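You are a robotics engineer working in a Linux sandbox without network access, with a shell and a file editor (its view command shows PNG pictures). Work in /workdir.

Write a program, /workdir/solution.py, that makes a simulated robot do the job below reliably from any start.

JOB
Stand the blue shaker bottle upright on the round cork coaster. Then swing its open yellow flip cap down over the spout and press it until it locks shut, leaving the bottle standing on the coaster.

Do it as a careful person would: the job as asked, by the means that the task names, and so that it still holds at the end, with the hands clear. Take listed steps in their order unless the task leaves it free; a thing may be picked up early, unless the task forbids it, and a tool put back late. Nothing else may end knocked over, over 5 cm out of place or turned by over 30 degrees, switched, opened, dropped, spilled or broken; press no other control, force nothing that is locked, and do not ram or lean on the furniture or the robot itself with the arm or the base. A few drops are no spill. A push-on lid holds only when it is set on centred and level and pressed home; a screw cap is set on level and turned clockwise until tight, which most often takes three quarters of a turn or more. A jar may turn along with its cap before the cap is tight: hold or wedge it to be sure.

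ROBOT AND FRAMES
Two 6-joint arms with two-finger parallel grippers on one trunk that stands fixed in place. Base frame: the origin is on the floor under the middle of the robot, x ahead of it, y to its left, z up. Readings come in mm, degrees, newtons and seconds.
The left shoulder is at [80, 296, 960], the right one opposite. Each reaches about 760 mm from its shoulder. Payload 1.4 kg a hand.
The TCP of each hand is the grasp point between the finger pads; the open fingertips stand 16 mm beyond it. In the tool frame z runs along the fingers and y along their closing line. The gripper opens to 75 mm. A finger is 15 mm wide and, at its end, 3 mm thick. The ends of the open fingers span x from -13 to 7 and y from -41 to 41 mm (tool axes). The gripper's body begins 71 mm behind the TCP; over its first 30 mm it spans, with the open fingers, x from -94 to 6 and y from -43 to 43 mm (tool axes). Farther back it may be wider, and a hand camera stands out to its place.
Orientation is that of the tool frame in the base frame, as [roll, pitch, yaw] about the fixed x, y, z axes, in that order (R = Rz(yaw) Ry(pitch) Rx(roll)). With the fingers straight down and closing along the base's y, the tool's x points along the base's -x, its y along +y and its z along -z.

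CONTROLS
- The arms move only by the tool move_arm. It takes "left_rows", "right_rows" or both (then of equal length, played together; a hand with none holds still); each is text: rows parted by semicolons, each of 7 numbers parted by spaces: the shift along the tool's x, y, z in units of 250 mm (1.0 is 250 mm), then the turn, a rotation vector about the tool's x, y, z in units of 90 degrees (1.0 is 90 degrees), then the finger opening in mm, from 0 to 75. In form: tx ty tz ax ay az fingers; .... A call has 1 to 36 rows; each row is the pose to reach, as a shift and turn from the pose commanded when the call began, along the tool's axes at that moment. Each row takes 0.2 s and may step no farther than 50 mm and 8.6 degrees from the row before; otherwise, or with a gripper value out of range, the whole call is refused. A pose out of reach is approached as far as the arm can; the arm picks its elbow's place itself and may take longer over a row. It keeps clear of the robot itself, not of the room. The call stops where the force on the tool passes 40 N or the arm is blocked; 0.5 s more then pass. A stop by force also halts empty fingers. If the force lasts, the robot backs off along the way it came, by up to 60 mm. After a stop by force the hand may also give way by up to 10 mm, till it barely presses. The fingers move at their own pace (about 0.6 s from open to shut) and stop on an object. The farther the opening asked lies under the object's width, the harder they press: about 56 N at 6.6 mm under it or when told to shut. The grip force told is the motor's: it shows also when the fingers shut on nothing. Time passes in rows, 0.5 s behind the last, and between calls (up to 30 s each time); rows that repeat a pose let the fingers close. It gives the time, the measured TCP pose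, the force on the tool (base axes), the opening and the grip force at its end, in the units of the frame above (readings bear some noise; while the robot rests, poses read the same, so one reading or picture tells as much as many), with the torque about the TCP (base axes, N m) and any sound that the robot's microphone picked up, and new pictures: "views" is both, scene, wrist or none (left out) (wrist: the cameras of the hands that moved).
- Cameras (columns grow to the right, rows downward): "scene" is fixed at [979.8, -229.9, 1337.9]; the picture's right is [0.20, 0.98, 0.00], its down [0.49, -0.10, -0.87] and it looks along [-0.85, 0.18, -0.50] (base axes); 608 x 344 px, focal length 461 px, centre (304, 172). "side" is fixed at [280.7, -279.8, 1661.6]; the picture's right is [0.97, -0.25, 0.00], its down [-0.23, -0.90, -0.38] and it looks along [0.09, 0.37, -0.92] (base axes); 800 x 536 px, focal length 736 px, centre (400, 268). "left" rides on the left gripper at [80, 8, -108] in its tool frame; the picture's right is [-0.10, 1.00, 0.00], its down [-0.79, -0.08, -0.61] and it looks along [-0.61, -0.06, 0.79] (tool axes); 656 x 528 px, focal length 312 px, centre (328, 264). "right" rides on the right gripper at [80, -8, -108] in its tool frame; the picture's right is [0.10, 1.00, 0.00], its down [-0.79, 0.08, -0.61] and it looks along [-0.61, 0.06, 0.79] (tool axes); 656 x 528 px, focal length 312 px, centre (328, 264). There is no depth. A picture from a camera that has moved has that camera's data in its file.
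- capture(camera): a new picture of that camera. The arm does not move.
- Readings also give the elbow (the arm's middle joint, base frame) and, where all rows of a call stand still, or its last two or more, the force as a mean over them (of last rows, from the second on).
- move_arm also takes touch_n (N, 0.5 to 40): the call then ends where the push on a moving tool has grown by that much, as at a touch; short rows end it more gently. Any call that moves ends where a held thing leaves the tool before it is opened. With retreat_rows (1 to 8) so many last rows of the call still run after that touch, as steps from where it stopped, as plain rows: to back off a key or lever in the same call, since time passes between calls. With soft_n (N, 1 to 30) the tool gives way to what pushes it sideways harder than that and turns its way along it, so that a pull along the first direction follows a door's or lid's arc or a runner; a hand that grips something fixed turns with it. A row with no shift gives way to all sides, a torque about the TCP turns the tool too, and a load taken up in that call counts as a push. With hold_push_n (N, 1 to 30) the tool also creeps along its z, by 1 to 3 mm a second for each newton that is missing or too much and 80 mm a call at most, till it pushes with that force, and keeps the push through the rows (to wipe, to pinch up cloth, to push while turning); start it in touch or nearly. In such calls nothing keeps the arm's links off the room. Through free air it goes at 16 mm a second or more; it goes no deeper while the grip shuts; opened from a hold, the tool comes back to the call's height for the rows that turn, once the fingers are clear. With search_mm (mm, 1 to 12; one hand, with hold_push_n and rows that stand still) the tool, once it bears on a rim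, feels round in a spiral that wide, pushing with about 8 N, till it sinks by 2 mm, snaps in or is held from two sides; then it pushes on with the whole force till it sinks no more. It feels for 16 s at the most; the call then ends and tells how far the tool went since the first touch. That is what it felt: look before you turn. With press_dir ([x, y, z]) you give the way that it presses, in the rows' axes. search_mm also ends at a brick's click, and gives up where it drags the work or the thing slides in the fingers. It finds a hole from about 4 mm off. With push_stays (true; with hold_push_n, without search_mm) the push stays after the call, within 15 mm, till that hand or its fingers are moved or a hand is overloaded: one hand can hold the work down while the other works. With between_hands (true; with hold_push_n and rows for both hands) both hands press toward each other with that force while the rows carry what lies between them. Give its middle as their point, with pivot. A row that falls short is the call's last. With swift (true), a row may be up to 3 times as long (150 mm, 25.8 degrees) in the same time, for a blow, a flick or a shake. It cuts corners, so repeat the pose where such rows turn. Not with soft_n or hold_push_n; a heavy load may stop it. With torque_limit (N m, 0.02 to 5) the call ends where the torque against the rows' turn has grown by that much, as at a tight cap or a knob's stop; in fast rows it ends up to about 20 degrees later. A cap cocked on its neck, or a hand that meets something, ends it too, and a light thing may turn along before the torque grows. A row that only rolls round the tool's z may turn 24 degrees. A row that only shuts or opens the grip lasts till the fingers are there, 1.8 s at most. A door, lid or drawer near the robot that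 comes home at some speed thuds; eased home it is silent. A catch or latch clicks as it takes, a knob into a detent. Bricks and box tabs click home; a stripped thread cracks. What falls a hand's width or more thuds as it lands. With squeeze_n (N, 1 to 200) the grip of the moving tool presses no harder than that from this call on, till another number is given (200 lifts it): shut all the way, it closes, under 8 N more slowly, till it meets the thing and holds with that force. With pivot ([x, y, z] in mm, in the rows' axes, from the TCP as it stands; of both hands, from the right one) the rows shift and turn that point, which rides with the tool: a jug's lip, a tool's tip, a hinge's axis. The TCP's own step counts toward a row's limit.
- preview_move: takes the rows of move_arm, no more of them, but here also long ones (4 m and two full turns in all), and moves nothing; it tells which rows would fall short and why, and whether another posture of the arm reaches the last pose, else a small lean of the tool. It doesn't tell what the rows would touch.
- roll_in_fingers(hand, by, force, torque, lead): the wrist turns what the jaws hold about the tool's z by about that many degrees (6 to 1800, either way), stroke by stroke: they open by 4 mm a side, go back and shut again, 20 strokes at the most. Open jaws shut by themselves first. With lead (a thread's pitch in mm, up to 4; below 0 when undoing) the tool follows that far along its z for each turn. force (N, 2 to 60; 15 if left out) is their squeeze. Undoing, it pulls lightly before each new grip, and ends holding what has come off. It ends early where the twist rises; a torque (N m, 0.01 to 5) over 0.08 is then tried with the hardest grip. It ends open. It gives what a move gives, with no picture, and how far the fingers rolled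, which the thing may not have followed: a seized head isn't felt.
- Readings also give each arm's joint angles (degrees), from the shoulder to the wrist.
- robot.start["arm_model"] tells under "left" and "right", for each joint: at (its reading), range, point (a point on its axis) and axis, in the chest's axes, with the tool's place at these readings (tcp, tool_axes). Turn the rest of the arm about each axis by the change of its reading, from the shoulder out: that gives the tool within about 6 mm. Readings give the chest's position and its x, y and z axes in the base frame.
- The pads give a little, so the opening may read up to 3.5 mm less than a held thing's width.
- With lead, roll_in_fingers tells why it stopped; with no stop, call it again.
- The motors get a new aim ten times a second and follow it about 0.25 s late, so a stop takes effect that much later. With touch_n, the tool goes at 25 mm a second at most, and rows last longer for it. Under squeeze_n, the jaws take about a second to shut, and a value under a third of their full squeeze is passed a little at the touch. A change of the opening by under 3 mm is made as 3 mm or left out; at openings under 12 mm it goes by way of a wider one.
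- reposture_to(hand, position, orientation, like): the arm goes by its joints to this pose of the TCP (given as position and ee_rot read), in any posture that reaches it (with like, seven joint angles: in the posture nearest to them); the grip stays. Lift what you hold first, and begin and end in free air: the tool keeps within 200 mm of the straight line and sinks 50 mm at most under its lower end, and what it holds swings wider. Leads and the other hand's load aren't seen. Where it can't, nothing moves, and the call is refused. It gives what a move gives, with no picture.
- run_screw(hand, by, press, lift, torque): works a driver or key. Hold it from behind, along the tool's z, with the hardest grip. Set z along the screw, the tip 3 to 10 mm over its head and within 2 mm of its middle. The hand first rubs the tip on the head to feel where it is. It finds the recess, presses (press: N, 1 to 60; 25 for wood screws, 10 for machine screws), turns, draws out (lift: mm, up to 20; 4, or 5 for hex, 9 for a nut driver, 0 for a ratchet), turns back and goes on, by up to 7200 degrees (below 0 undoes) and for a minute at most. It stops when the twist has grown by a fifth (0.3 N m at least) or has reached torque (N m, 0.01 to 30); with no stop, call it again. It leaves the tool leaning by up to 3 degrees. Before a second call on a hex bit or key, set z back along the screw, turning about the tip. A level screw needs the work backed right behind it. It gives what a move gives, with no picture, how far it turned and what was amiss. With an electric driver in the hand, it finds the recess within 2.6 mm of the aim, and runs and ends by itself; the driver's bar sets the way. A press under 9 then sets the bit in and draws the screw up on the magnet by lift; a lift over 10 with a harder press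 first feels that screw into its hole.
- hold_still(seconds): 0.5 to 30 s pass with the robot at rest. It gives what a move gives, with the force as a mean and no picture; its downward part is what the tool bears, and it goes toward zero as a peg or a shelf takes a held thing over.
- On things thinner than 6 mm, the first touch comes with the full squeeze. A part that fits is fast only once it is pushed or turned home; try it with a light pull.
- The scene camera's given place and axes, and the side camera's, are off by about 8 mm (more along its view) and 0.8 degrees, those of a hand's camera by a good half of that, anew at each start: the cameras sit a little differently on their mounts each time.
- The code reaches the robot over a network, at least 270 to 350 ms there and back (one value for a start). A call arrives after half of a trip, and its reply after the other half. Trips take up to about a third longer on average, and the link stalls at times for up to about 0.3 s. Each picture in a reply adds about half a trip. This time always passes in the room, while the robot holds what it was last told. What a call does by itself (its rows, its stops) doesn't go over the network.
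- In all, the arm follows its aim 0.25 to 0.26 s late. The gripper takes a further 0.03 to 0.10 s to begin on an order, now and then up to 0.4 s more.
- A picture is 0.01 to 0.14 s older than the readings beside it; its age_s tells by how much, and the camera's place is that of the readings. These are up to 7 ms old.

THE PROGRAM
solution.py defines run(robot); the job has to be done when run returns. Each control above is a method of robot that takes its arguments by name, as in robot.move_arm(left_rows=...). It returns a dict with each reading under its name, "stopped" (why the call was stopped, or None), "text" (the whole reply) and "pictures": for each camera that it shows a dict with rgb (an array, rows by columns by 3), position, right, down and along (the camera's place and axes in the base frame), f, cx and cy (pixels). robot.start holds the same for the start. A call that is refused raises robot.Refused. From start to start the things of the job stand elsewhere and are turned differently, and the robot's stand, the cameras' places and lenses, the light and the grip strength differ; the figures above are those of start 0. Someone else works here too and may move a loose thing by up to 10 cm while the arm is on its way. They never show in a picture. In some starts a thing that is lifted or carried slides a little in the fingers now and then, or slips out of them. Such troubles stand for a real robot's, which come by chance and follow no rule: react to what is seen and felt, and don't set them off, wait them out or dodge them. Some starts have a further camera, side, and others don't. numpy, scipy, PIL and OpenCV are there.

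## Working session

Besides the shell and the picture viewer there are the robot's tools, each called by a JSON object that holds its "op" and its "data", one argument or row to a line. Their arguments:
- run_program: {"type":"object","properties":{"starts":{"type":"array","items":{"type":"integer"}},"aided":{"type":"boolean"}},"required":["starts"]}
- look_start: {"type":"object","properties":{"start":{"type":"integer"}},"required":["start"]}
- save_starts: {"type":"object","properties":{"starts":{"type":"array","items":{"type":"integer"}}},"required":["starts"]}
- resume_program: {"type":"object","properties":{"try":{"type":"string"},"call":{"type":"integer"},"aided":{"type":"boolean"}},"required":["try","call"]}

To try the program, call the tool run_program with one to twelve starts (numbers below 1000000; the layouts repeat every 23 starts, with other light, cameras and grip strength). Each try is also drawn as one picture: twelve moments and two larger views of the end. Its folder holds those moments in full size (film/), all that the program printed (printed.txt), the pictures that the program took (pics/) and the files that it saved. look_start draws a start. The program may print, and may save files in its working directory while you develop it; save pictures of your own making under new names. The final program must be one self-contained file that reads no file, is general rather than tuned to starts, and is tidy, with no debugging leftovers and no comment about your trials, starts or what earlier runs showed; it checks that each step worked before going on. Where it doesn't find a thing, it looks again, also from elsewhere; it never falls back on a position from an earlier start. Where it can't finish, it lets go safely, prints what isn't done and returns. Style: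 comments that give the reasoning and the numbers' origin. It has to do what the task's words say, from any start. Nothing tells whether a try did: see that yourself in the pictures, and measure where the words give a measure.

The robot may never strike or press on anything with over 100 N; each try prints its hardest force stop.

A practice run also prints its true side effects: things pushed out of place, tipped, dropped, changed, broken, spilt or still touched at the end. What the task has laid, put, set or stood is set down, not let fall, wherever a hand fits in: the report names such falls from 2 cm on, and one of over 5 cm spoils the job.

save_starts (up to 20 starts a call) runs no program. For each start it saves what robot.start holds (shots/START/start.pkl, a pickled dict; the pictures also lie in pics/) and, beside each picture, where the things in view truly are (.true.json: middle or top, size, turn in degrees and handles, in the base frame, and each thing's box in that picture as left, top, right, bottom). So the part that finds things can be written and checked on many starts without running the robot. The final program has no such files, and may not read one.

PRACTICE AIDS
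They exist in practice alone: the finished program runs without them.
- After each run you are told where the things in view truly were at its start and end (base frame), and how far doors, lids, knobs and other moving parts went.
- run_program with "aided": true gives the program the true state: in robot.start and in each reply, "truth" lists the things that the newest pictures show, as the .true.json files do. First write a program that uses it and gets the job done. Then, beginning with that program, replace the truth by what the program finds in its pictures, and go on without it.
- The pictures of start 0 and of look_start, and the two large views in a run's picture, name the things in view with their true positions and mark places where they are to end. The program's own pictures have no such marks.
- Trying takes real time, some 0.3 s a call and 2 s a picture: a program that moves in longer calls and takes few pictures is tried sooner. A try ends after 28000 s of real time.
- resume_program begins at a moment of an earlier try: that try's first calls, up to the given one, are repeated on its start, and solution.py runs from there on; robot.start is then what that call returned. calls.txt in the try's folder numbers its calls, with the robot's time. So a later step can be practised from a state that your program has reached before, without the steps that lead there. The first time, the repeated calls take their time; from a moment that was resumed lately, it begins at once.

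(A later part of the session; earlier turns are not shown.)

```bash
cd /workdir/runs && for s in 9 10 11 12 16 18 19 20 22 38; do echo == $s; sed -n '/>> lift/,$p' 012_start$s/trace.txt | grep '^#' | cut -c1-170; done
```

```text
== 9
#22 t48 r p[ 533.8 -204.7  927.3] F[ 0.9  0.3 -3.8] w22.4    B[549, -197, 790] tilt3 yaw-41 L[553, -196, 882] cap120.2 C[502, -33, 708]
#23 t50 r p[ 533.6 -204.   938.3] F[ 1.4 -0.2 -3.4] w22.4    B[550, -197, 801] tilt2 yaw-41 L[553, -196, 892] cap120.2 C[502, -33, 708]
#24 t51 r p[ 536.8 -203.4  943.8] F[ 0.7  0.4 -2.8] w22.4    B[556, -195, 806] tilt1 yaw-41 L[557, -195, 898] cap120.2 C[502, -33, 708]
#26 t56 r p[ 532.3 -161.   949.9] F[ 1.2  0.9 -2.6] w22.4    B[541, -143, 812] tilt1 yaw-12 L[543, -143, 904] cap120.3 C[502, -33, 708]
#27 t59 r p[ 528.2 -112.8  955.8] F[-4.5 -0.2 -2.2] w22.4    B[525, -93, 821] tilt1 yaw17 L[527, -94, 913] cap120.3 C[502, -33, 708]
#28 t62 r p[523.5 -58.6 948.3] F[-6.6 -1.2 -2.6] w22.4    B[508, -51, 820] tilt3 yaw46 L[512, -49, 912] cap120.4 C[502, -33, 708]
== 10
#20 t50 r p[ 648.2 -145.5  900.6] F[-2.9 -1.5 -1.6] w22.4    B[645, -124, 790] tilt2 yaw-6 L[648, -123, 882] cap120.2 C[369, 79, 708]
#21 t52 r p[ 646.5 -144.8  902.2] F[ 0.2 -0.7 -4.2] w22.4    B[642, -125, 791] tilt3 yaw-6 L[646, -124, 883] cap120.2 C[369, 79, 708]
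#22 t54 r p[ 652.8 -144.9  921.4] F[ 5.1  2.  -2. ] w22.4    B[653, -123, 811] tilt1 yaw-6 L[653, -122, 903] cap120.3 C[369, 79, 708]
#24 t57 r p[ 611.1 -112.6  925.5] F[10.   1.5 -0.9] w22.4    B[609, -91, 815] tilt1 yaw4 L[608, -91, 907] cap120.3 C[369, 79, 708]
#25 t60 r p[565.4 -78.1 920.1] F[ 5.2  2.  -1.9] w22.4    B[558, -55, 810] tilt0 yaw16 L[557, -55, 902] cap120.4 C[369, 79, 708]
#26 t63 r p[521.  -40.9 922.5] F[ 2.3  0.7 -1.8] w22.4    B[510, -19, 813] tilt1 yaw27 L[508, -19, 905] cap120.4 C[369, 79, 708]
#27 t65 r p[479.   -5.5 923.2] F[ 3.1  2.2 -2.1] w22.4    B[464, 17, 813] tilt2 yaw38 L[462, 15, 905] cap120.5 C[369, 79, 708]
#28 t68 r p[430.6  29.  918.4] F[ 1.5  1.1 -2.3] w22.4    B[410, 48, 808] tilt1 yaw49 L[409, 47, 900] cap120.5 C[369, 79, 708]
#29 t71 r p[387.   67.  924.8] F[-2.2 -0.1 -1.8] w22.4    B[364, 85, 814] tilt2 yaw60 L[362, 83, 906] cap120.5 C[369, 79, 708]
== 11
#22 t45 r p[ 580.5 -226.7  924. ] F[-0.3 -0.7 -2.8] w22.7    B[587, -210, 790] tilt2 yaw-16 L[591, -210, 882] cap120.1 C[482, 6, 708]
#23 t47 r p[ 575.4 -227.2  932.4] F[ 1.5 -0.4 -3.8] w22.7    B[580, -211, 798] tilt3 yaw-16 L[585, -211, 889] cap120.1 C[482, 6, 708]
#24 t48 r p[ 579.9 -226.3  941.1] F[ 1.6 -0.3 -3. ] w22.7    B[589, -210, 806] tilt1 yaw-16 L[590, -210, 898] cap120.2 C[482, 6, 708]
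#26 t52 r p[ 565.2 -176.7  948.7] F[ 5.1  0.6 -2.9] w22.7    B[571, -158, 815] tilt1 yaw-1 L[571, -159, 906] cap120.2 C[482, 6, 708]
#27 t54 r p[ 537.9 -125.7  946.7] F[-4.  -1.  -2.4] w22.7    B[533, -110, 814] tilt2 yaw14 L[536, -110, 906] cap120.3 C[482, 6, 708]
#28 t57 r p[521.8 -70.8 946.4] F[-4.1 -1.7 -1. ] w22.7    B[510, -58, 816] tilt2 yaw30 L[514, -58, 908] cap120.3 C[482, 6, 708]
#29 t60 r p[500.9 -12.8 942.4] F[-3.9 -1.6 -1.3] w22.7    B[481, -7, 813] tilt4 yaw45 L[487, -5, 905] cap120.3 C[482, 6, 708]
== 12
#20 t58 r p[567.7 -38.7 912.5] F[-5.3 -1.5 -2.4] w22.2    B[551, -20, 791] tilt3 yaw29 L[557, -18, 883] cap120.2 C[330, 159, 708]
#21 t60 r p[572.1 -38.2 917.4] F[-0.1 -0.8 -2.4] w22.2    B[559, -21, 795] tilt2 yaw29 L[562, -19, 887] cap120.3 C[330, 159, 708]
#22 t62 r p[575.1 -36.5 932. ] F[ 2.3  1.  -2.7] w22.2    B[565, -17, 809] tilt0 yaw29 L[566, -17, 901] cap120.3 C[330, 159, 708]
#24 t66 r p[532.9  -3.8 936.6] F[ 3.6  0.8 -0.7] w22.2    B[523, 13, 813] tilt1 yaw37 L[522, 14, 905] cap120.4 C[330, 159, 708]
#25 t68 r p[485.7  36.3 934.1] F[ 5.5  1.7 -1.1] w22.2    B[472, 51, 811] tilt1 yaw46 L[472, 52, 903] cap120.4 C[330, 159, 708]
#26 t71 r p[437.7  71.9 930.9] F[ 0.3  0.  -2.9] w22.2    B[422, 82, 807] tilt1 yaw55 L[422, 84, 899] cap120.4 C[330, 159, 708]
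#27 t74 r p[392.6 105.3 932.8] F[ 2.5  1.1 -1.8] w22.2    B[375, 112, 808] tilt1 yaw64 L[375, 114, 900] cap120.5 C[330, 159, 708]
#28 t77 r p[346.  145.  942.9] F[-3.8 -4.  -2. ] w22.2    B[330, 150, 818] tilt2 yaw73 L[327, 151, 910] cap120.5 C[330, 159, 708]
== 16
#20 t46 r p[ 626.6 -104.1  905.8] F[-4.7 -0.8 -2.2] w22.2    B[629, -82, 790] tilt3 yaw-15 L[633, -81, 882] cap120.2 C[412, -45, 708]
#21 t48 r p[ 626.1 -104.9  907.2] F[ 0.5  0.1 -3.5] w22.2    B[628, -84, 791] tilt3 yaw-15 L[633, -82, 882] cap120.2 C[412, -45, 708]
#22 t50 r p[ 630.6 -102.9  923.6] F[ 0.2 -0.3 -4.1] w22.2    B[637, -81, 808] tilt1 yaw-15 L[638, -80, 899] cap120.2 C[412, -45, 708]
#24 t54 r p[578.2 -98.1 928.6] F[ 5.8  1.3 -1.9] w22.2    B[583, -75, 813] tilt1 yaw-5 L[582, -75, 905] cap120.3 C[412, -45, 708]
#25 t56 r p[523.5 -92.7 922.7] F[ 8.6  3.1 -3.1] w22.2    B[525, -68, 808] tilt1 yaw7 L[523, -68, 900] cap120.3 C[412, -45, 708]
#26 t59 r p[470.5 -83.6 925.1] F[ 6.6  1.1 -1.1] w22.2    B[469, -59, 810] tilt2 yaw19 L[465, -60, 902] cap120.4 C[412, -45, 708]
#27 t62 r p[412.9 -76.3 922.4] F[ 4.   0.5 -1.6] w22.2    B[407, -53, 807] tilt2 yaw30 L[403, -53, 899] cap120.4 C[412, -45, 708]
== 18
#20 t46 r p[534.5 -45.4 908.4] F[-4.7 -1.9 -1.9] w22.3    B[551, -38, 790] tilt3 yaw-74 L[555, -37, 882] cap120.1 C[474, 66, 708]
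#21 t48 r p[538.8 -45.3 915. ] F[ 0.6 -1.5 -2.2] w22.3    B[556, -39, 797] tilt2 yaw-75 L[560, -37, 889] cap120.2 C[474, 66, 708]
#22 t50 r p[544.4 -43.8 925.9] F[ 2.1  1.8 -2.6] w22.3    B[566, -35, 808] tilt0 yaw-75 L[566, -34, 900] cap120.2 C[474, 66, 708]
#24 t55 r p[492.4  17.5 926.8] F[ 2.4  1.8 -2.1] w22.3    B[516, 8, 810] tilt2 yaw-110 L[515, 11, 902] cap120.3 C[474, 66, 708]
#25 t58 r p[452.2  86.4 936.7] F[-2.  -5.4 -2. ] w22.3    B[471, 65, 818] tilt3 yaw-147 L[467, 68, 910] cap120.3 C[474, 66, 708]
== 19
#20 t46 r p[631.7 -50.2 911.2] F[-3.5 -1.9 -1.6] w22.4    B[640, -73, 790] tilt2 yaw-154 L[643, -70, 882] cap120.2 C[403, -38, 708]
#21 t48 r p[630.9 -49.8 915.9] F[ 1.8  0.9 -2.4] w22.4    B[638, -73, 794] tilt3 yaw-154 L[641, -70, 886] cap120.3 C[403, -38, 708]
#22 t50 r p[635.8 -47.9 926.9] F[ 6.5  1.8 -1.5] w22.4    B[646, -69, 804] tilt1 yaw-154 L[647, -67, 896] cap120.3 C[403, -38, 708]
#23 t51 r p[636.8 -47.6 934.6] F[ 6.3  2.7 -1.6] w22.4    B[649, -67, 812] tilt1 yaw-154 L[648, -66, 904] cap120.3 C[403, -38, 708]
#25 t55 r p[575.5 -42.4 934.8] F[ 6.5  2.2 -1.4] w22.4    B[590, -64, 813] tilt2 yaw-152 L[588, -62, 905] cap120.4 C[403, -38, 708]
#26 t57 r p[513.7 -35.5 934.8] F[ 4.3  2.2 -1.3] w22.4    B[529, -59, 814] tilt3 yaw-150 L[527, -55, 906] cap120.4 C[403, -38, 708]
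#27 t60 r p[452.7 -29.4 932.6] F[ 2.9  1.7 -1.9] w22.4    B[470, -54, 813] tilt4 yaw-149 L[467, -49, 905] cap120.5 C[403, -38, 708]
#28 t63 r p[390.9 -22.7 934.5] F[ 4.2  2.7 -1.4] w22.4    B[412, -48, 815] tilt5 yaw-147 L[406, -43, 907] cap120.5 C[403, -38, 708]
== 20
#20 t47 r p[ 670.2 -222.7  935.8] F[-5.6  0.7 -2.2] w22.0    B[691, -220, 801] tilt2 yaw-94 L[694, -219, 893] cap120.2 C[361, -54, 708]
#21 t49 r p[ 673.  -222.6  941.4] F[-3.   0.5 -2.9] w22.0    B[695, -219, 806] tilt1 yaw-94 L[697, -219, 898] cap120.2 C[361, -54, 708]
#22 t50 r p[ 676.  -222.7  946.5] F[-6.5  0.2 -3.4] w22.0    B[700, -219, 812] tilt0 yaw-94 L[701, -219, 904] cap120.3 C[361, -54, 708]
#24 t55 r p[ 620.6 -190.4  939.8] F[ 7.5  0.9 -0.9] w22.0    B[644, -194, 805] tilt1 yaw-101 L[645, -193, 897] cap120.3 C[361, -54, 708]
#25 t57 r p[ 564.6 -159.   946.5] F[ 5.6  1.  -0.4] w22.0    B[589, -171, 814] tilt2 yaw-108 L[588, -167, 906] cap120.4 C[361, -54, 708]
#26 t60 r p[ 507.7 -128.1  947.9] F[ 6.7  2.1 -0.9] w22.0    B[531, -146, 817] tilt3 yaw-115 L[531, -141, 909] cap120.4 C[361, -54, 708]
#27 t63 r p[457.1 -95.4 949.9] F[ 3.8  2.2 -1.9] w22.0    B[481, -118, 821] tilt3 yaw-123 L[480, -113, 913] cap120.4 C[361, -54, 708]
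#28 t66 r p[399.5 -64.9 946.8] F[ 3.   2.1 -2.2] w22.0    B[424, -94, 822] tilt4 yaw-129 L[422, -87, 914] cap120.5 C[361, -54, 708]
#29 t69 r p[344.1 -36.4 950.8] F[-0.8 -3.5 -1.5] w22.0    B[370, -70, 831] tilt5 yaw-136 L[368, -62, 923] cap120.5 C[361, -54, 708]
== 22
#20 t48 r p[ 600.7 -119.3  925.1] F[-1.2 -0.4 -2.8] w22.3    B[596, -101, 790] tilt2 yaw14 L[599, -100, 882] cap120.2 C[456, 169, 708]
#21 t50 r p[ 597.9 -120.9  930.7] F[ 0.3  0.2 -3.7] w22.3    B[591, -103, 795] tilt3 yaw14 L[595, -101, 887] cap120.2 C[456, 169, 708]
#22 t51 r p[ 603.5 -119.2  945.6] F[ 3.   0.4 -2.4] w22.3    B[602, -99, 809] tilt0 yaw14 L[602, -99, 901] cap120.2 C[456, 169, 708]
#24 t55 r p[582.1 -69.2 947.9] F[ 0.6 -0.5 -3.5] w22.3    B[578, -55, 811] tilt1 yaw25 L[579, -54, 903] cap120.3 C[456, 169, 708]
#25 t58 r p[554.8 -10.4 958.4] F[-3.7 -2.1 -1.6] w22.3    B[549, 0, 821] tilt1 yaw37 L[549, 2, 913] cap120.3 C[456, 169, 708]
#26 t61 r p[530.   47.8 949.2] F[-0.4 -1.8 -1.7] w22.3    B[518, 52, 811] tilt3 yaw49 L[520, 56, 903] cap120.4 C[456, 169, 708]
#27 t64 r p[503.7 103.9 946.4] F[-5.7 -4.6 -3.1] w22.3    B[488, 102, 808] tilt4 yaw60 L[492, 107, 900] cap120.4 C[456, 169, 708]
#28 t66 r p[476.5 164.2 949.6] F[-4.9 -5.  -2.2] w22.3    B[460, 156, 810] tilt4 yaw72 L[463, 163, 902] cap120.4 C[456, 169, 708]
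== 38
#39 t99 r p[ 622.2 -147.1  936.9] F[-6.5 -1.9 -2.7] w22.2    B[598, -156, 800] tilt2 yaw93 L[600, -155, 892] cap120.3 C[407, 88, 708]
#40 t100 r p[ 626.4 -145.3  950. ] F[-6.5 -2.6 -3.6] w22.2    B[604, -154, 812] tilt1 yaw93 L[605, -153, 904] cap120.3 C[407, 88, 708]
#42 t104 r p[590.  -98.4 939.3] F[ 6.9  2.1 -0.3] w22.2    B[566, -113, 802] tilt3 yaw93 L[569, -110, 894] cap120.4 C[407, 88, 708]
#43 t107 r p[553.9 -49.8 949.9] F[ 5.6  3.1 -1.9] w22.2    B[533, -69, 813] tilt3 yaw92 L[535, -64, 905] cap120.4 C[407, 88, 708]
#44 t109 r p[511.6  -6.5 948.5] F[ 4.1  2.7 -0.5] w22.2    B[491, -31, 814] tilt5 yaw91 L[494, -23, 905] cap120.5 C[407, 88, 708]
#45 t112 r p[475.2  41.7 959.8] F[-4.  -4.8 -3. ] w22.2    B[460, 14, 826] tilt5 yaw90 L[461, 22, 918] cap120.5 C[407, 88, 708]
#46 t115 r p[437.5  89.4 951.2] F[-4.1 -7.  -2.3] w22.2    B[421, 57, 820] tilt7 yaw90 L[425, 67, 912] cap120.5 C[407, 88, 708]
```

{"op": "run_program", "data": {
  "starts": [20],
  "aided": true
}}

```text
start 20: the program ran to its end; ended at 211 s after 107 calls; force stops 0; side effects: none; picture: runs/013_start20/film.png
truly, at the start (base frame, mm): shaker bottle middle [701.0, -218.0, 789.0], turned -94.0 degrees; coaster middle [361.0, -54.0, 708.0], turned 8.0 degrees; flip cap middle [748.0, -222.0, 930.0], turned to 120.0 degrees (shut 0.0, open 140.0); pothos in a red pot middle [547.0, 389.0, 884.0], turned -45.0 degrees; first walnut drawer middle [175.0, 223.0, 622.0], slid to 0.0 (shut 0.0, open 270.0); shaker lid middle [701.0, -218.0, 881.0], turned -94.0 degrees; plant saucer middle [555.0, 400.0, 714.0], turned -45.0 degrees; second walnut drawer middle [610.0, -213.0, 622.0], slid to 0.0 (shut 0.0, open 270.0); dark cloth middle [394.0, 602.0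, 721.0], its own corners [[365.0, 601.0, 706.0], [369.0, 525.0, 721.0], [510.0, 566.0, 706.0], [407.0, 672.0, 706.0]], 37% lying open; carry loop middle [746.0, -222.0, 907.0], turned to 80.0 degrees (shut 0.0, open 95.0)
truly, at the end (base frame, mm): shaker bottle middle [365.0, -54.0, 795.0], turned -136.0 degrees; coaster middle [363.0, -54.0, 708.0], turned 8.0 degrees; flip cap middle [357.0, -46.0, 913.0], turned to -0.0 degrees (shut 0.0, open 140.0); carry loop middle [397.0, -87.0, 912.0], turned to 80.9 degrees (shut 0.0, open 95.0); shaker lid middle [365.0, -54.0, 887.0], turned -136.0 degrees; pothos in a red pot middle [547.0, 389.0, 884.0], turned -45.0 degrees; first walnut drawer middle [175.0, 223.0, 622.0], slid to 0.0 (shut 0.0, open 270.0); dark cloth middle [394.0, 602.0, 721.0], its own corners [[365.0, 601.0, 706.0], [369.0, 525.0, 721.0], [510.0, 566.0, 706.0], [407.0, 672.0, 706.0]], 37% lying open; plant saucer middle [555.0, 400.0, 714.0], turned -45.0 degrees
truly, parts that move: flip cap turns from 0 (shut) to 140 (open) degrees: 120 at the start, -0 to 121.3 on the way, -0 at the end; first walnut drawer slides from 0 (shut) to 270 (open) mm: 0 at the start, 0 to 0 on the way, 0 at the end; second walnut drawer slides from 0 (shut) to 270 (open) mm: 0 at the start, 0 to 0 on the way, 0 at the end; carry loop turns from 0 (shut) to 95 (open) degrees: 80 at the start, 80 to 80.9 on the way, 80.9 at the end
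Done: the bottle stands on the coaster and its cap is locked.
```

{"op": "run_program", "data": {
  "starts": [9,10,11,12,13,16,17,18,19,22,38],
  "aided": true
}}

```text
start 9: the program ran to its end; ended at 174 s after 86 calls; force stops 0; side effects: none; picture: runs/014_start9/film.png
truly, at the start (base frame, mm): shaker bottle middle [559.0, -194.0, 789.0], turned -41.0 degrees; coaster middle [502.0, -33.0, 708.0], turned 0.0 degrees; flip cap middle [590.0, -159.0, 930.0], turned to 120.0 degrees (shut 0.0, open 140.0); shaker lid middle [559.0, -194.0, 881.0], turned -41.0 degrees; carry loop middle [589.0, -160.0, 907.0], turned to 80.0 degrees (shut 0.0, open 95.0); pothos in a red pot middle [547.0, 389.0, 884.0], turned -45.0 degrees; first walnut drawer middle [175.0, 223.0, 622.0], slid to 0.0 (shut 0.0, open 270.0); plant saucer middle [555.0, 400.0, 714.0], turned -45.0 degrees; second walnut drawer middle [610.0, -213.0, 622.0], slid to 0.0 (shut 0.0, open 270.0); dark cloth middle [394.0, 602.0, 721.0], its own corners [[365.0, 601.0, 706.0], [369.0, 525.0, 721.0], [510.0, 566.0, 706.0], [407.0, 672.0, 706.0]], 37% lying open
truly, at the end (base frame, mm): shaker bottle middle [504.0, -31.0, 795.0], turned 47.0 degrees; coaster middle [502.0, -32.0, 708.0], turned 0.0 degrees; flip cap middle [512.0, -39.0, 913.0], turned to -0.0 degrees (shut 0.0, open 140.0); carry loop middle [471.0, 0.0, 912.0], turned to 80.7 degrees (shut 0.0, open 95.0); shaker lid middle [504.0, -31.0, 887.0], turned 47.0 degrees; pothos in a red pot middle [545.0, 389.0, 884.0], turned -45.0 degrees; dark cloth middle [394.0, 602.0, 721.0], its own corners [[365.0, 601.0, 706.0], [369.0, 525.0, 721.0], [510.0, 566.0, 706.0], [407.0, 672.0, 706.0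]], 37% lying open; plant saucer middle [555.0, 399.0, 714.0], turned -45.0 degrees
truly, parts that move: flip cap turns from 0 (shut) to 140 (open) degrees: 120 at the start, -0 to 120.9 on the way, -0 at the end; carry loop turns from 0 (shut) to 95 (open) degrees: 80 at the start, 80 to 80.7 on the way, 80.7 at the end; first walnut drawer slides from 0 (shut) to 270 (open) mm: 0 at the start, 0 to 0 on the way, 0 at the end; second walnut drawer slides from 0 (shut) to 270 (open) mm: 0 at the start, 0 to 0 on the way, 0 at the end
Done: the bottle stands on the coaster and its cap is locked.

start 10: the program ran to its end; ended at 264 s after 135 calls; force stops 0; side effects: none; picture: runs/014_start10/film.png
truly, at the start (base frame, mm): shaker bottle middle [654.0, -122.0, 789.0], turned -6.0 degrees; coaster middle [369.0, 79.0, 708.0], turned 168.0 degrees; flip cap middle [659.0, -75.0, 930.0], turned to 120.0 degrees (shut 0.0, open 140.0); pothos in a red pot middle [547.0, 389.0, 884.0], turned -45.0 degrees; first walnut drawer middle [175.0, 223.0, 622.0], slid to 0.0 (shut 0.0, open 270.0); shaker lid middle [654.0, -122.0, 881.0], turned -6.0 degrees; plant saucer middle [555.0, 400.0, 714.0], turned -45.0 degrees; carry loop middle [659.0, -77.0, 907.0], turned to 80.0 degrees (shut 0.0, open 95.0); second walnut drawer middle [610.0, -213.0, 622.0], slid to 0.0 (shut 0.0, open 270.0); dark cloth middle [394.0, 602.0, 721.0], its own corners [[365.0, 601.0, 706.0], [369.0, 525.0, 721.0], [510.0, 566.0, 706.0], [407.0, 672.0, 706.0]], 37% lying open
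truly, at the end (base frame, mm): shaker bottle middle [373.0, 86.0, 795.0], turned 58.0 degrees; coaster middle [369.0, 80.0, 708.0], turned 168.0 degrees; flip cap middle [382.0, 80.0, 913.0], turned to -0.0 degrees (shut 0.0, open 140.0); carry loop middle [335.0, 111.0, 912.0], turned to 81.1 degrees (shut 0.0, open 95.0); shaker lid middle [373.0, 86.0, 887.0], turned 58.0 degrees; pothos in a red pot middle [547.0, 389.0, 884.0], turned -45.0 degrees; first walnut drawer middle [175.0, 223.0, 622.0], slid to 0.0 (shut 0.0, open 270.0); dark cloth middle [394.0, 602.0, 721.0], its own corners [[365.0, 601.0, 706.0], [369.0, 525.0, 721.0], [510.0, 566.0, 706.0], [407.0, 672.0, 706.0]], 37% lying open; plant saucer middle [555.0, 400.0, 714.0], turned -45.0 degrees
truly, parts that move: flip cap turns from 0 (shut) to 140 (open) degrees: 120 at the start, -0 to 121.4 on the way, -0 at the end; first walnut drawer slides from 0 (shut) to 270 (open) mm: 0 at the start, 0 to 0 on the way, 0 at the end; carry loop turns from 0 (shut) to 95 (open) degrees: 80 at the start, 80 to 81.1 on the way, 81.1 at the end; second walnut drawer slides from 0 (shut) to 270 (open) mm: 0 at the start, 0 to 0 on the way, 0 at the end
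Done: the bottle stands on the coaster and its cap is locked.

start 11: the program ran to its end; ended at 177 s after 90 calls; force stops 0; side effects: none; picture: runs/014_start11/film.png
truly, at the start (base frame, mm): shaker bottle middle [594.0, -209.0, 789.0], turned -16.0 degrees; coaster middle [482.0, 6.0, 708.0], turned 149.0 degrees; flip cap middle [607.0, -164.0, 930.0], turned to 120.0 degrees (shut 0.0, open 140.0); shaker lid middle [594.0, -209.0, 881.0], turned -16.0 degrees; carry loop middle [606.0, -165.0, 907.0], turned to 80.0 degrees (shut 0.0, open 95.0); pothos in a red pot middle [547.0, 389.0, 884.0], turned -45.0 degrees; first walnut drawer middle [175.0, 223.0, 622.0], slid to 0.0 (shut 0.0, open 270.0); plant saucer middle [555.0, 400.0, 714.0], turned -45.0 degrees; second walnut drawer middle [610.0, -213.0, 622.0], slid to 0.0 (shut 0.0, open 270.0); dark cloth middle [394.0, 602.0, 721.0], its own corners [[365.0, 601.0, 706.0], [369.0, 525.0, 721.0], [510.0, 566.0, 706.0], [407.0, 672.0, 706.0]], 37% lying open
truly, at the end (base frame, mm): shaker bottle middle [480.0, 8.0, 795.0], turned 46.0 degrees; coaster middle [481.0, 7.0, 708.0], turned 149.0 degrees; flip cap middle [488.0, 1.0, 913.0], turned to -0.0 degrees (shut 0.0, open 140.0); carry loop middle [447.0, 40.0, 912.0], turned to 80.7 degrees (shut 0.0, open 95.0); shaker lid middle [480.0, 8.0, 887.0], turned 46.0 degrees; pothos in a red pot middle [547.0, 389.0, 884.0], turned -45.0 degrees; dark cloth middle [394.0, 602.0, 721.0], its own corners [[365.0, 601.0, 706.0], [369.0, 525.0, 721.0], [510.0, 566.0, 706.0], [407.0, 672.0, 706.0]], 37% lying open; plant saucer middle [555.0, 400.0, 714.0], turned -45.0 degrees
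truly, parts that move: flip cap turns from 0 (shut) to 140 (open) degrees: 120 at the start, -0 to 120.7 on the way, -0 at the end; carry loop turns from 0 (shut) to 95 (open) degrees: 80 at the start, 80 to 80.7 on the way, 80.7 at the end; first walnut drawer slides from 0 (shut) to 270 (open) mm: 0 at the start, 0 to 0 on the way, 0 at the end; second walnut drawer slides from 0 (shut) to 270 (open) mm: 0 at the start, 0 to 0 on the way, 0 at the end
Done: the bottle stands on the coaster and its cap is locked.

start 12: the program ran to its end; ended at 502 s after 246 calls; force stops 0; side effects: none; picture: runs/014_start12/film.png
truly, at the start (base frame, mm): shaker bottle middle [564.0, -15.0, 789.0], turned 29.0 degrees; coaster middle [330.0, 159.0, 708.0], turned -136.0 degrees; flip cap middle [541.0, 27.0, 930.0], turned to 120.0 degrees (shut 0.0, open 140.0); carry loop middle [541.0, 25.0, 907.0], turned to 80.0 degrees (shut 0.0, open 95.0); pothos in a red pot middle [476.0, 460.0, 884.0], turned -45.0 degrees; shaker lid middle [564.0, -15.0, 881.0], turned 29.0 degrees; plant saucer middle [484.0, 470.0, 714.0], turned -45.0 degrees; second walnut drawer middle [540.0, -142.0, 622.0], slid to 0.0 (shut 0.0, open 270.0); mug middle [735.0, 71.0, 752.0], turned -85.0 degrees
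truly, at the end (base frame, mm): shaker bottle middle [330.0, 156.0, 795.0], turned 74.0 degrees; coaster middle [330.0, 161.0, 708.0], turned -137.0 degrees; flip cap middle [341.0, 153.0, 913.0], turned to -0.0 degrees (shut 0.0, open 140.0); carry loop middle [286.0, 168.0, 912.0], turned to 82.6 degrees (shut 0.0, open 95.0); shaker lid middle [330.0, 156.0, 887.0], turned 74.0 degrees; pothos in a red pot middle [476.0, 460.0, 884.0], turned -45.0 degrees; plant saucer middle [484.0, 470.0, 714.0], turned -45.0 degrees
truly, parts that move: flip cap turns from 0 (shut) to 140 (open) degrees: 120 at the start, -0 to 124.2 on the way, -0 at the end; carry loop turns from 0 (shut) to 95 (open) degrees: 80 at the start, 80 to 82.6 on the way, 82.6 at the end; second walnut drawer slides from 0 (shut) to 270 (open) mm: 0 at the start, 0 to 0 on the way, 0 at the end
Done: the bottle stands on the coaster and its cap is locked.

start 13: the program ran to its end; ended at 198 s after 109 calls; force stops 0; side effects: none; picture: runs/014_start13/film.png
truly, at the start (base frame, mm): shaker bottle middle [631.0, -111.0, 789.0], turned -92.0 degrees; coaster middle [460.0, -88.0, 708.0], turned -154.0 degrees; flip cap middle [679.0, -112.0, 930.0], turned to 120.0 degrees (shut 0.0, open 140.0); first walnut drawer middle [210.0, 258.0, 622.0], slid to 0.0 (shut 0.0, open 270.0); shaker lid middle [631.0, -111.0, 881.0], turned -92.0 degrees; pothos in a red pot middle [582.0, 425.0, 884.0], turned -45.0 degrees; carry loop middle [677.0, -112.0, 907.0], turned to 80.0 degrees (shut 0.0, open 95.0); plant saucer middle [590.0, 435.0, 714.0], turned -45.0 degrees; second walnut drawer middle [646.0, -177.0, 622.0], slid to 0.0 (shut 0.0, open 270.0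); dark cloth middle [429.0, 637.0, 721.0], its own corners [[401.0, 637.0, 706.0], [405.0, 561.0, 721.0], [545.0, 602.0, 706.0], [442.0, 707.0, 706.0]], 37% lying open
truly, at the end (base frame, mm): shaker bottle middle [469.0, -92.0, 795.0], turned -150.0 degrees; coaster middle [461.0, -89.0, 708.0], turned -154.0 degrees; flip cap middle [464.0, -82.0, 913.0], turned to -0.0 degrees (shut 0.0, open 140.0); carry loop middle [492.0, -132.0, 912.0], turned to 80.9 degrees (shut 0.0, open 95.0); shaker lid middle [469.0, -92.0, 887.0], turned -150.0 degrees; first walnut drawer middle [210.0, 258.0, 622.0], slid to 0.0 (shut 0.0, open 270.0); pothos in a red pot middle [582.0, 425.0, 884.0], turned -45.0 degrees
truly, parts that move: flip cap turns from 0 (shut) to 140 (open) degrees: 120 at the start, -0 to 121.3 on the way, -0 at the end; first walnut drawer slides from 0 (shut) to 270 (open) mm: 0 at the start, 0 to 0 on the way, 0 at the end; carry loop turns from 0 (shut) to 95 (open) degrees: 80 at the start, 80 to 80.9 on the way, 80.9 at the end; second walnut drawer slides from 0 (shut) to 270 (open) mm: 0 at the start, 0 to 0 on the way, 0 at the end
Done: the bottle stands on the coaster and its cap is locked.

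start 16: the program ran to its end; ended at 171 s after 84 calls; force stops 0; side effects: none; picture: runs/014_start16/film.png
truly, at the start (base frame, mm): shaker bottle middle [639.0, -78.0, 789.0], turned -15.0 degrees; coaster middle [412.0, -45.0, 708.0], turned -138.0 degrees; flip cap middle [651.0, -33.0, 930.0], turned to 120.0 degrees (shut 0.0, open 140.0); pothos in a red pot middle [512.0, 425.0, 884.0], turned -45.0 degrees; plant saucer middle [520.0, 435.0, 714.0], turned -45.0 degrees; first walnut drawer middle [139.0, 258.0, 622.0], slid to 0.0 (shut 0.0, open 270.0); shaker lid middle [639.0, -78.0, 881.0], turned -15.0 degrees; second walnut drawer middle [575.0, -177.0, 622.0], slid to 0.0 (shut 0.0, open 270.0); carry loop middle [651.0, -35.0, 907.0], turned to 80.0 degrees (shut 0.0, open 95.0); dark cloth middle [358.0, 637.0, 721.0], its own corners [[330.0, 637.0, 706.0], [334.0, 561.0, 721.0], [474.0, 602.0, 706.0], [372.0, 707.0, 706.0]], 37% lying open
truly, at the end (base frame, mm): shaker bottle middle [418.0, -40.0, 795.0], turned 27.0 degrees; coaster middle [412.0, -44.0, 708.0], turned -138.0 degrees; flip cap middle [423.0, -50.0, 913.0], turned to -0.0 degrees (shut 0.0, open 140.0); carry loop middle [397.0, 1.0, 912.0], turned to 80.6 degrees (shut 0.0, open 95.0); shaker lid middle [418.0, -40.0, 887.0], turned 27.0 degrees; pothos in a red pot middle [512.0, 425.0, 884.0], turned -45.0 degrees; plant saucer middle [520.0, 435.0, 714.0], turned -45.0 degrees; dark cloth middle [358.0, 637.0, 721.0], its own corners [[330.0, 637.0, 706.0], [334.0, 561.0, 721.0], [474.0, 602.0, 706.0], [372.0, 707.0, 706.0]], 37% lying open
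truly, parts that move: flip cap turns from 0 (shut) to 140 (open) degrees: 120 at the start, -0 to 120.8 on the way, -0 at the end; first walnut drawer slides from 0 (shut) to 270 (open) mm: 0 at the start, 0 to 0 on the way, 0 at the end; second walnut drawer slides from 0 (shut) to 270 (open) mm: 0 at the start, 0 to 0 on the way, 0 at the end; carry loop turns from 0 (shut) to 95 (open) degrees: 80 at the start, 80 to 80.6 on the way, 80.6 at the end
Done: the bottle stands on the coaster and its cap is locked.

start 17: the program ran to its end; ended at 182 s after 99 calls; force stops 0; side effects: none; picture: runs/014_start17/film.png
truly, at the start (base frame, mm): shaker bottle middle [493.0, -149.0, 789.0], turned 161.0 degrees; coaster middle [363.0, 84.0, 708.0], turned -52.0 degrees; flip cap middle [477.0, -194.0, 930.0], turned to 120.0 degrees (shut 0.0, open 140.0); carry loop middle [478.0, -192.0, 907.0], turned to 80.0 degrees (shut 0.0, open 95.0); shaker lid middle [493.0, -149.0, 881.0], turned 161.0 degrees; pothos in a red pot middle [512.0, 425.0, 884.0], turned -45.0 degrees; plant saucer middle [520.0, 435.0, 714.0], turned -45.0 degrees; second walnut drawer middle [575.0, -177.0, 622.0], slid to 0.0 (shut 0.0, open 270.0); dark cloth middle [358.0, 637.0, 721.0], its own corners [[330.0, 637.0, 706.0], [334.0, 561.0, 721.0], [474.0, 602.0, 706.0], [372.0, 707.0, 706.0]], 37% lying open
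truly, at the end (base frame, mm): shaker bottle middle [361.0, 86.0, 795.0], turned -162.0 degrees; coaster middle [363.0, 84.0, 708.0], turned -52.0 degrees; flip cap middle [358.0, 97.0, 913.0], turned to -0.0 degrees (shut 0.0, open 140.0); carry loop middle [375.0, 43.0, 912.0], turned to 80.8 degrees (shut 0.0, open 95.0); shaker lid middle [361.0, 86.0, 887.0], turned -162.0 degrees; pothos in a red pot middle [512.0, 425.0, 884.0], turned -45.0 degrees; plant saucer middle [520.0, 435.0, 714.0], turned -45.0 degrees; dark cloth middle [358.0, 637.0, 721.0], its own corners [[330.0, 637.0, 706.0], [334.0, 561.0, 721.0], [474.0, 602.0, 706.0], [372.0, 707.0, 706.0]], 37% lying open
truly, parts that move: flip cap turns from 0 (shut) to 140 (open) degrees: 120 at the start, -0 to 121.1 on the way, -0 at the end; carry loop turns from 0 (shut) to 95 (open) degrees: 80 at the start, 80 to 80.8 on the way, 80.8 at the end; second walnut drawer slides from 0 (shut) to 270 (open) mm: 0 at the start, 0 to 0 on the way, 0 at the end; first walnut drawer slides from 0 (shut) to 270 (open) mm: 0 at the start, 0 to 0 on the way, 0 at the end
Done: the bottle stands on the coaster and its cap is locked.

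start 18: the program ran to its end; ended at 185 s after 94 calls; force stops 0; side effects: none; picture: runs/014_start18/film.png
truly, at the start (base frame, mm): shaker bottle middle [564.0, -34.0, 789.0], turned -74.0 degrees; coaster middle [474.0, 66.0, 708.0], turned 55.0 degrees; flip cap middle [610.0, -21.0, 930.0], turned to 120.0 degrees (shut 0.0, open 140.0); pothos in a red pot middle [512.0, 425.0, 884.0], turned -45.0 degrees; plant saucer middle [520.0, 435.0, 714.0], turned -45.0 degrees; shaker lid middle [564.0, -34.0, 881.0], turned -74.0 degrees; second walnut drawer middle [575.0, -177.0, 622.0], slid to 0.0 (shut 0.0, open 270.0); carry loop middle [608.0, -22.0, 907.0], turned to 80.0 degrees (shut 0.0, open 95.0); dark cloth middle [358.0, 637.0, 721.0], its own corners [[330.0, 637.0, 706.0], [334.0, 561.0, 721.0], [474.0, 602.0, 706.0], [372.0, 707.0, 706.0]], 37% lying open
truly, at the end (base frame, mm): shaker bottle middle [476.0, 71.0, 795.0], turned -146.0 degrees; coaster middle [475.0, 66.0, 708.0], turned 55.0 degrees; flip cap middle [470.0, 80.0, 913.0], turned to -0.0 degrees (shut 0.0, open 140.0); carry loop middle [502.0, 33.0, 912.0], turned to 80.8 degrees (shut 0.0, open 95.0); shaker lid middle [476.0, 71.0, 887.0], turned -146.0 degrees; pothos in a red pot middle [512.0, 425.0, 884.0], turned -45.0 degrees; plant saucer middle [520.0, 435.0, 714.0], turned -45.0 degrees; dark cloth middle [358.0, 637.0, 721.0], its own corners [[330.0, 637.0, 706.0], [334.0, 561.0, 721.0], [474.0, 602.0, 706.0], [372.0, 707.0, 706.0]], 37% lying open
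truly, parts that move: flip cap turns from 0 (shut) to 140 (open) degrees: 120 at the start, -0 to 120.7 on the way, -0 at the end; second walnut drawer slides from 0 (shut) to 270 (open) mm: 0 at the start, 0 to 0 on the way, 0 at the end; carry loop turns from 0 (shut) to 95 (open) degrees: 80 at the start, 80 to 80.8 on the way, 80.8 at the end; first walnut drawer slides from 0 (shut) to 270 (open) mm: 0 at the start, 0 to 0 on the way, 0 at the end
Done: the bottle stands on the coaster and its cap is locked.

start 19: the program ran to its end; ended at 208 s after 113 calls; force stops 0; side effects: none; picture: runs/014_start19/film.png
truly, at the start (base frame, mm): shaker bottle middle [649.0, -71.0, 789.0], turned -154.0 degrees; coaster middle [403.0, -38.0, 708.0], turned -64.0 degrees; flip cap middle [670.0, -113.0, 930.0], turned to 120.0 degrees (shut 0.0, open 140.0); pothos in a red pot middle [512.0, 425.0, 884.0], turned -45.0 degrees; plant saucer middle [520.0, 435.0, 714.0], turned -45.0 degrees; carry loop middle [669.0, -112.0, 907.0], turned to 80.0 degrees (shut 0.0, open 95.0); second walnut drawer middle [575.0, -177.0, 622.0], slid to 0.0 (shut 0.0, open 270.0); shaker lid middle [649.0, -71.0, 881.0], turned -154.0 degrees; dark cloth middle [358.0, 637.0, 721.0], its own corners [[330.0, 637.0, 706.0], [334.0, 561.0, 721.0], [474.0, 602.0, 706.0], [372.0, 707.0, 706.0]], 37% lying open
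truly, at the end (base frame, mm): shaker bottle middle [410.0, -43.0, 795.0], turned -146.0 degrees; coaster middle [404.0, -38.0, 708.0], turned -64.0 degrees; flip cap middle [404.0, -34.0, 913.0], turned to -0.0 degrees (shut 0.0, open 140.0); carry loop middle [436.0, -81.0, 912.0], turned to 81.0 degrees (shut 0.0, open 95.0); shaker lid middle [410.0, -43.0, 887.0], turned -146.0 degrees; pothos in a red pot middle [512.0, 425.0, 884.0], turned -45.0 degrees; plant saucer middle [520.0, 435.0, 714.0], turned -45.0 degrees; dark cloth middle [358.0, 637.0, 721.0], its own corners [[330.0, 637.0, 706.0], [334.0, 561.0, 721.0], [474.0, 602.0, 706.0], [372.0, 707.0, 706.0]], 37% lying open
truly, parts that move: flip cap turns from 0 (shut) to 140 (open) degrees: 120 at the start, -0 to 121.4 on the way, -0 at the end; carry loop turns from 0 (shut) to 95 (open) degrees: 80 at the start, 80 to 81 on the way, 81 at the end; second walnut drawer slides from 0 (shut) to 270 (open) mm: 0 at the start, 0 to 0 on the way, 0 at the end; first walnut drawer slides from 0 (shut) to 270 (open) mm: 0 at the start, 0 to 0 on the way, 0 at the end
Done: the bottle stands on the coaster and its cap is locked.

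start 22: the program ran to its end; ended at 211 s after 111 calls; force stops 0; side effects: none; picture: runs/014_start22/film.png
truly, at the start (base frame, mm): shaker bottle middle [603.0, -98.0, 789.0], turned 14.0 degrees; coaster middle [456.0, 169.0, 708.0], turned -57.0 degrees; flip cap middle [592.0, -52.0, 930.0], turned to 120.0 degrees (shut 0.0, open 140.0); shaker lid middle [603.0, -98.0, 881.0], turned 14.0 degrees; first walnut drawer middle [175.0, 293.0, 622.0], slid to 0.0 (shut 0.0, open 270.0); carry loop middle [592.0, -54.0, 907.0], turned to 80.0 degrees (shut 0.0, open 95.0); pothos in a red pot middle [547.0, 460.0, 884.0], turned -45.0 degrees; plant saucer middle [555.0, 470.0, 714.0], turned -45.0 degrees; second walnut drawer middle [610.0, -142.0, 622.0], slid to 0.0 (shut 0.0, open 270.0); dark cloth middle [394.0, 672.0, 721.0], its own corners [[365.0, 672.0, 706.0], [369.0, 596.0, 721.0], [510.0, 637.0, 706.0], [407.0, 742.0, 706.0]], 37% lying open
truly, at the end (base frame, mm): shaker bottle middle [465.0, 168.0, 795.0], turned 72.0 degrees; coaster middle [458.0, 169.0, 708.0], turned -57.0 degrees; flip cap middle [476.0, 164.0, 913.0], turned to -0.0 degrees (shut 0.0, open 140.0); carry loop middle [422.0, 182.0, 912.0], turned to 81.0 degrees (shut 0.0, open 95.0); shaker lid middle [465.0, 168.0, 887.0], turned 72.0 degrees; first walnut drawer middle [175.0, 293.0, 622.0], slid to 0.0 (shut 0.0, open 270.0); pothos in a red pot middle [547.0, 460.0, 884.0], turned -45.0 degrees
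truly, parts that move: flip cap turns from 0 (shut) to 140 (open) degrees: 120 at the start, -0 to 121 on the way, -0 at the end; first walnut drawer slides from 0 (shut) to 270 (open) mm: 0 at the start, 0 to 0 on the way, 0 at the end; carry loop turns from 0 (shut) to 95 (open) degrees: 80 at the start, 80 to 81 on the way, 81 at the end; second walnut drawer slides from 0 (shut) to 270 (open) mm: 0 at the start, 0 to 0 on the way, 0 at the end
Done: the bottle stands on the coaster and its cap is locked.

start 38: the program ran to its end; ended at 185 s after 95 calls; force stops 0; side effects: none; picture: runs/014_start38/film.png
truly, at the start (base frame, mm): shaker bottle middle [608.0, -153.0, 789.0], turned 91.0 degrees; coaster middle [407.0, 88.0, 708.0], turned -103.0 degrees; flip cap middle [561.0, -154.0, 930.0], turned to 120.0 degrees (shut 0.0, open 140.0); carry loop middle [563.0, -154.0, 907.0], turned to 80.0 degrees (shut 0.0, open 95.0); shaker lid middle [608.0, -153.0, 881.0], turned 91.0 degrees; pothos in a red pot middle [547.0, 389.0, 884.0], turned -45.0 degrees; first walnut drawer middle [175.0, 223.0, 622.0], slid to 0.0 (shut 0.0, open 270.0); plant saucer middle [555.0, 400.0, 714.0], turned -45.0 degrees; second walnut drawer middle [610.0, -213.0, 622.0], slid to 0.0 (shut 0.0, open 270.0); dark cloth middle [394.0, 602.0, 721.0], its own corners [[365.0, 601.0, 706.0], [369.0, 525.0, 721.0], [510.0, 566.0, 706.0], [407.0, 672.0, 706.0]], 37% lying open
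truly, at the end (base frame, mm): shaker bottle middle [414.0, 96.0, 795.0], turned 102.0 degrees; coaster middle [407.0, 88.0, 708.0], turned -103.0 degrees; flip cap middle [425.0, 98.0, 913.0], turned to -0.0 degrees (shut 0.0, open 140.0); carry loop middle [369.0, 86.0, 912.0], turned to 80.8 degrees (shut 0.0, open 95.0); shaker lid middle [414.0, 96.0, 887.0], turned 102.0 degrees; pothos in a red pot middle [547.0, 389.0, 884.0], turned -45.0 degrees; dark cloth middle [394.0, 602.0, 721.0], its own corners [[365.0, 601.0, 706.0], [369.0, 525.0, 721.0], [510.0, 566.0, 706.0], [407.0, 672.0, 706.0]], 37% lying open; plant saucer middle [555.0, 400.0, 714.0], turned -45.0 degrees
truly, parts that move: flip cap turns from 0 (shut) to 140 (open) degrees: 120 at the start, -0 to 121 on the way, -0 at the end; carry loop turns from 0 (shut) to 95 (open) degrees: 80 at the start, 80 to 80.8 on the way, 80.8 at the end; first walnut drawer slides from 0 (shut) to 270 (open) mm: 0 at the start, 0 to 0 on the way, 0 at the end; second walnut drawer slides from 0 (shut) to 270 (open) mm: 0 at the start, 0 to 0 on the way, 0 at the end
Done: the bottle stands on the coaster and its cap is locked.
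```

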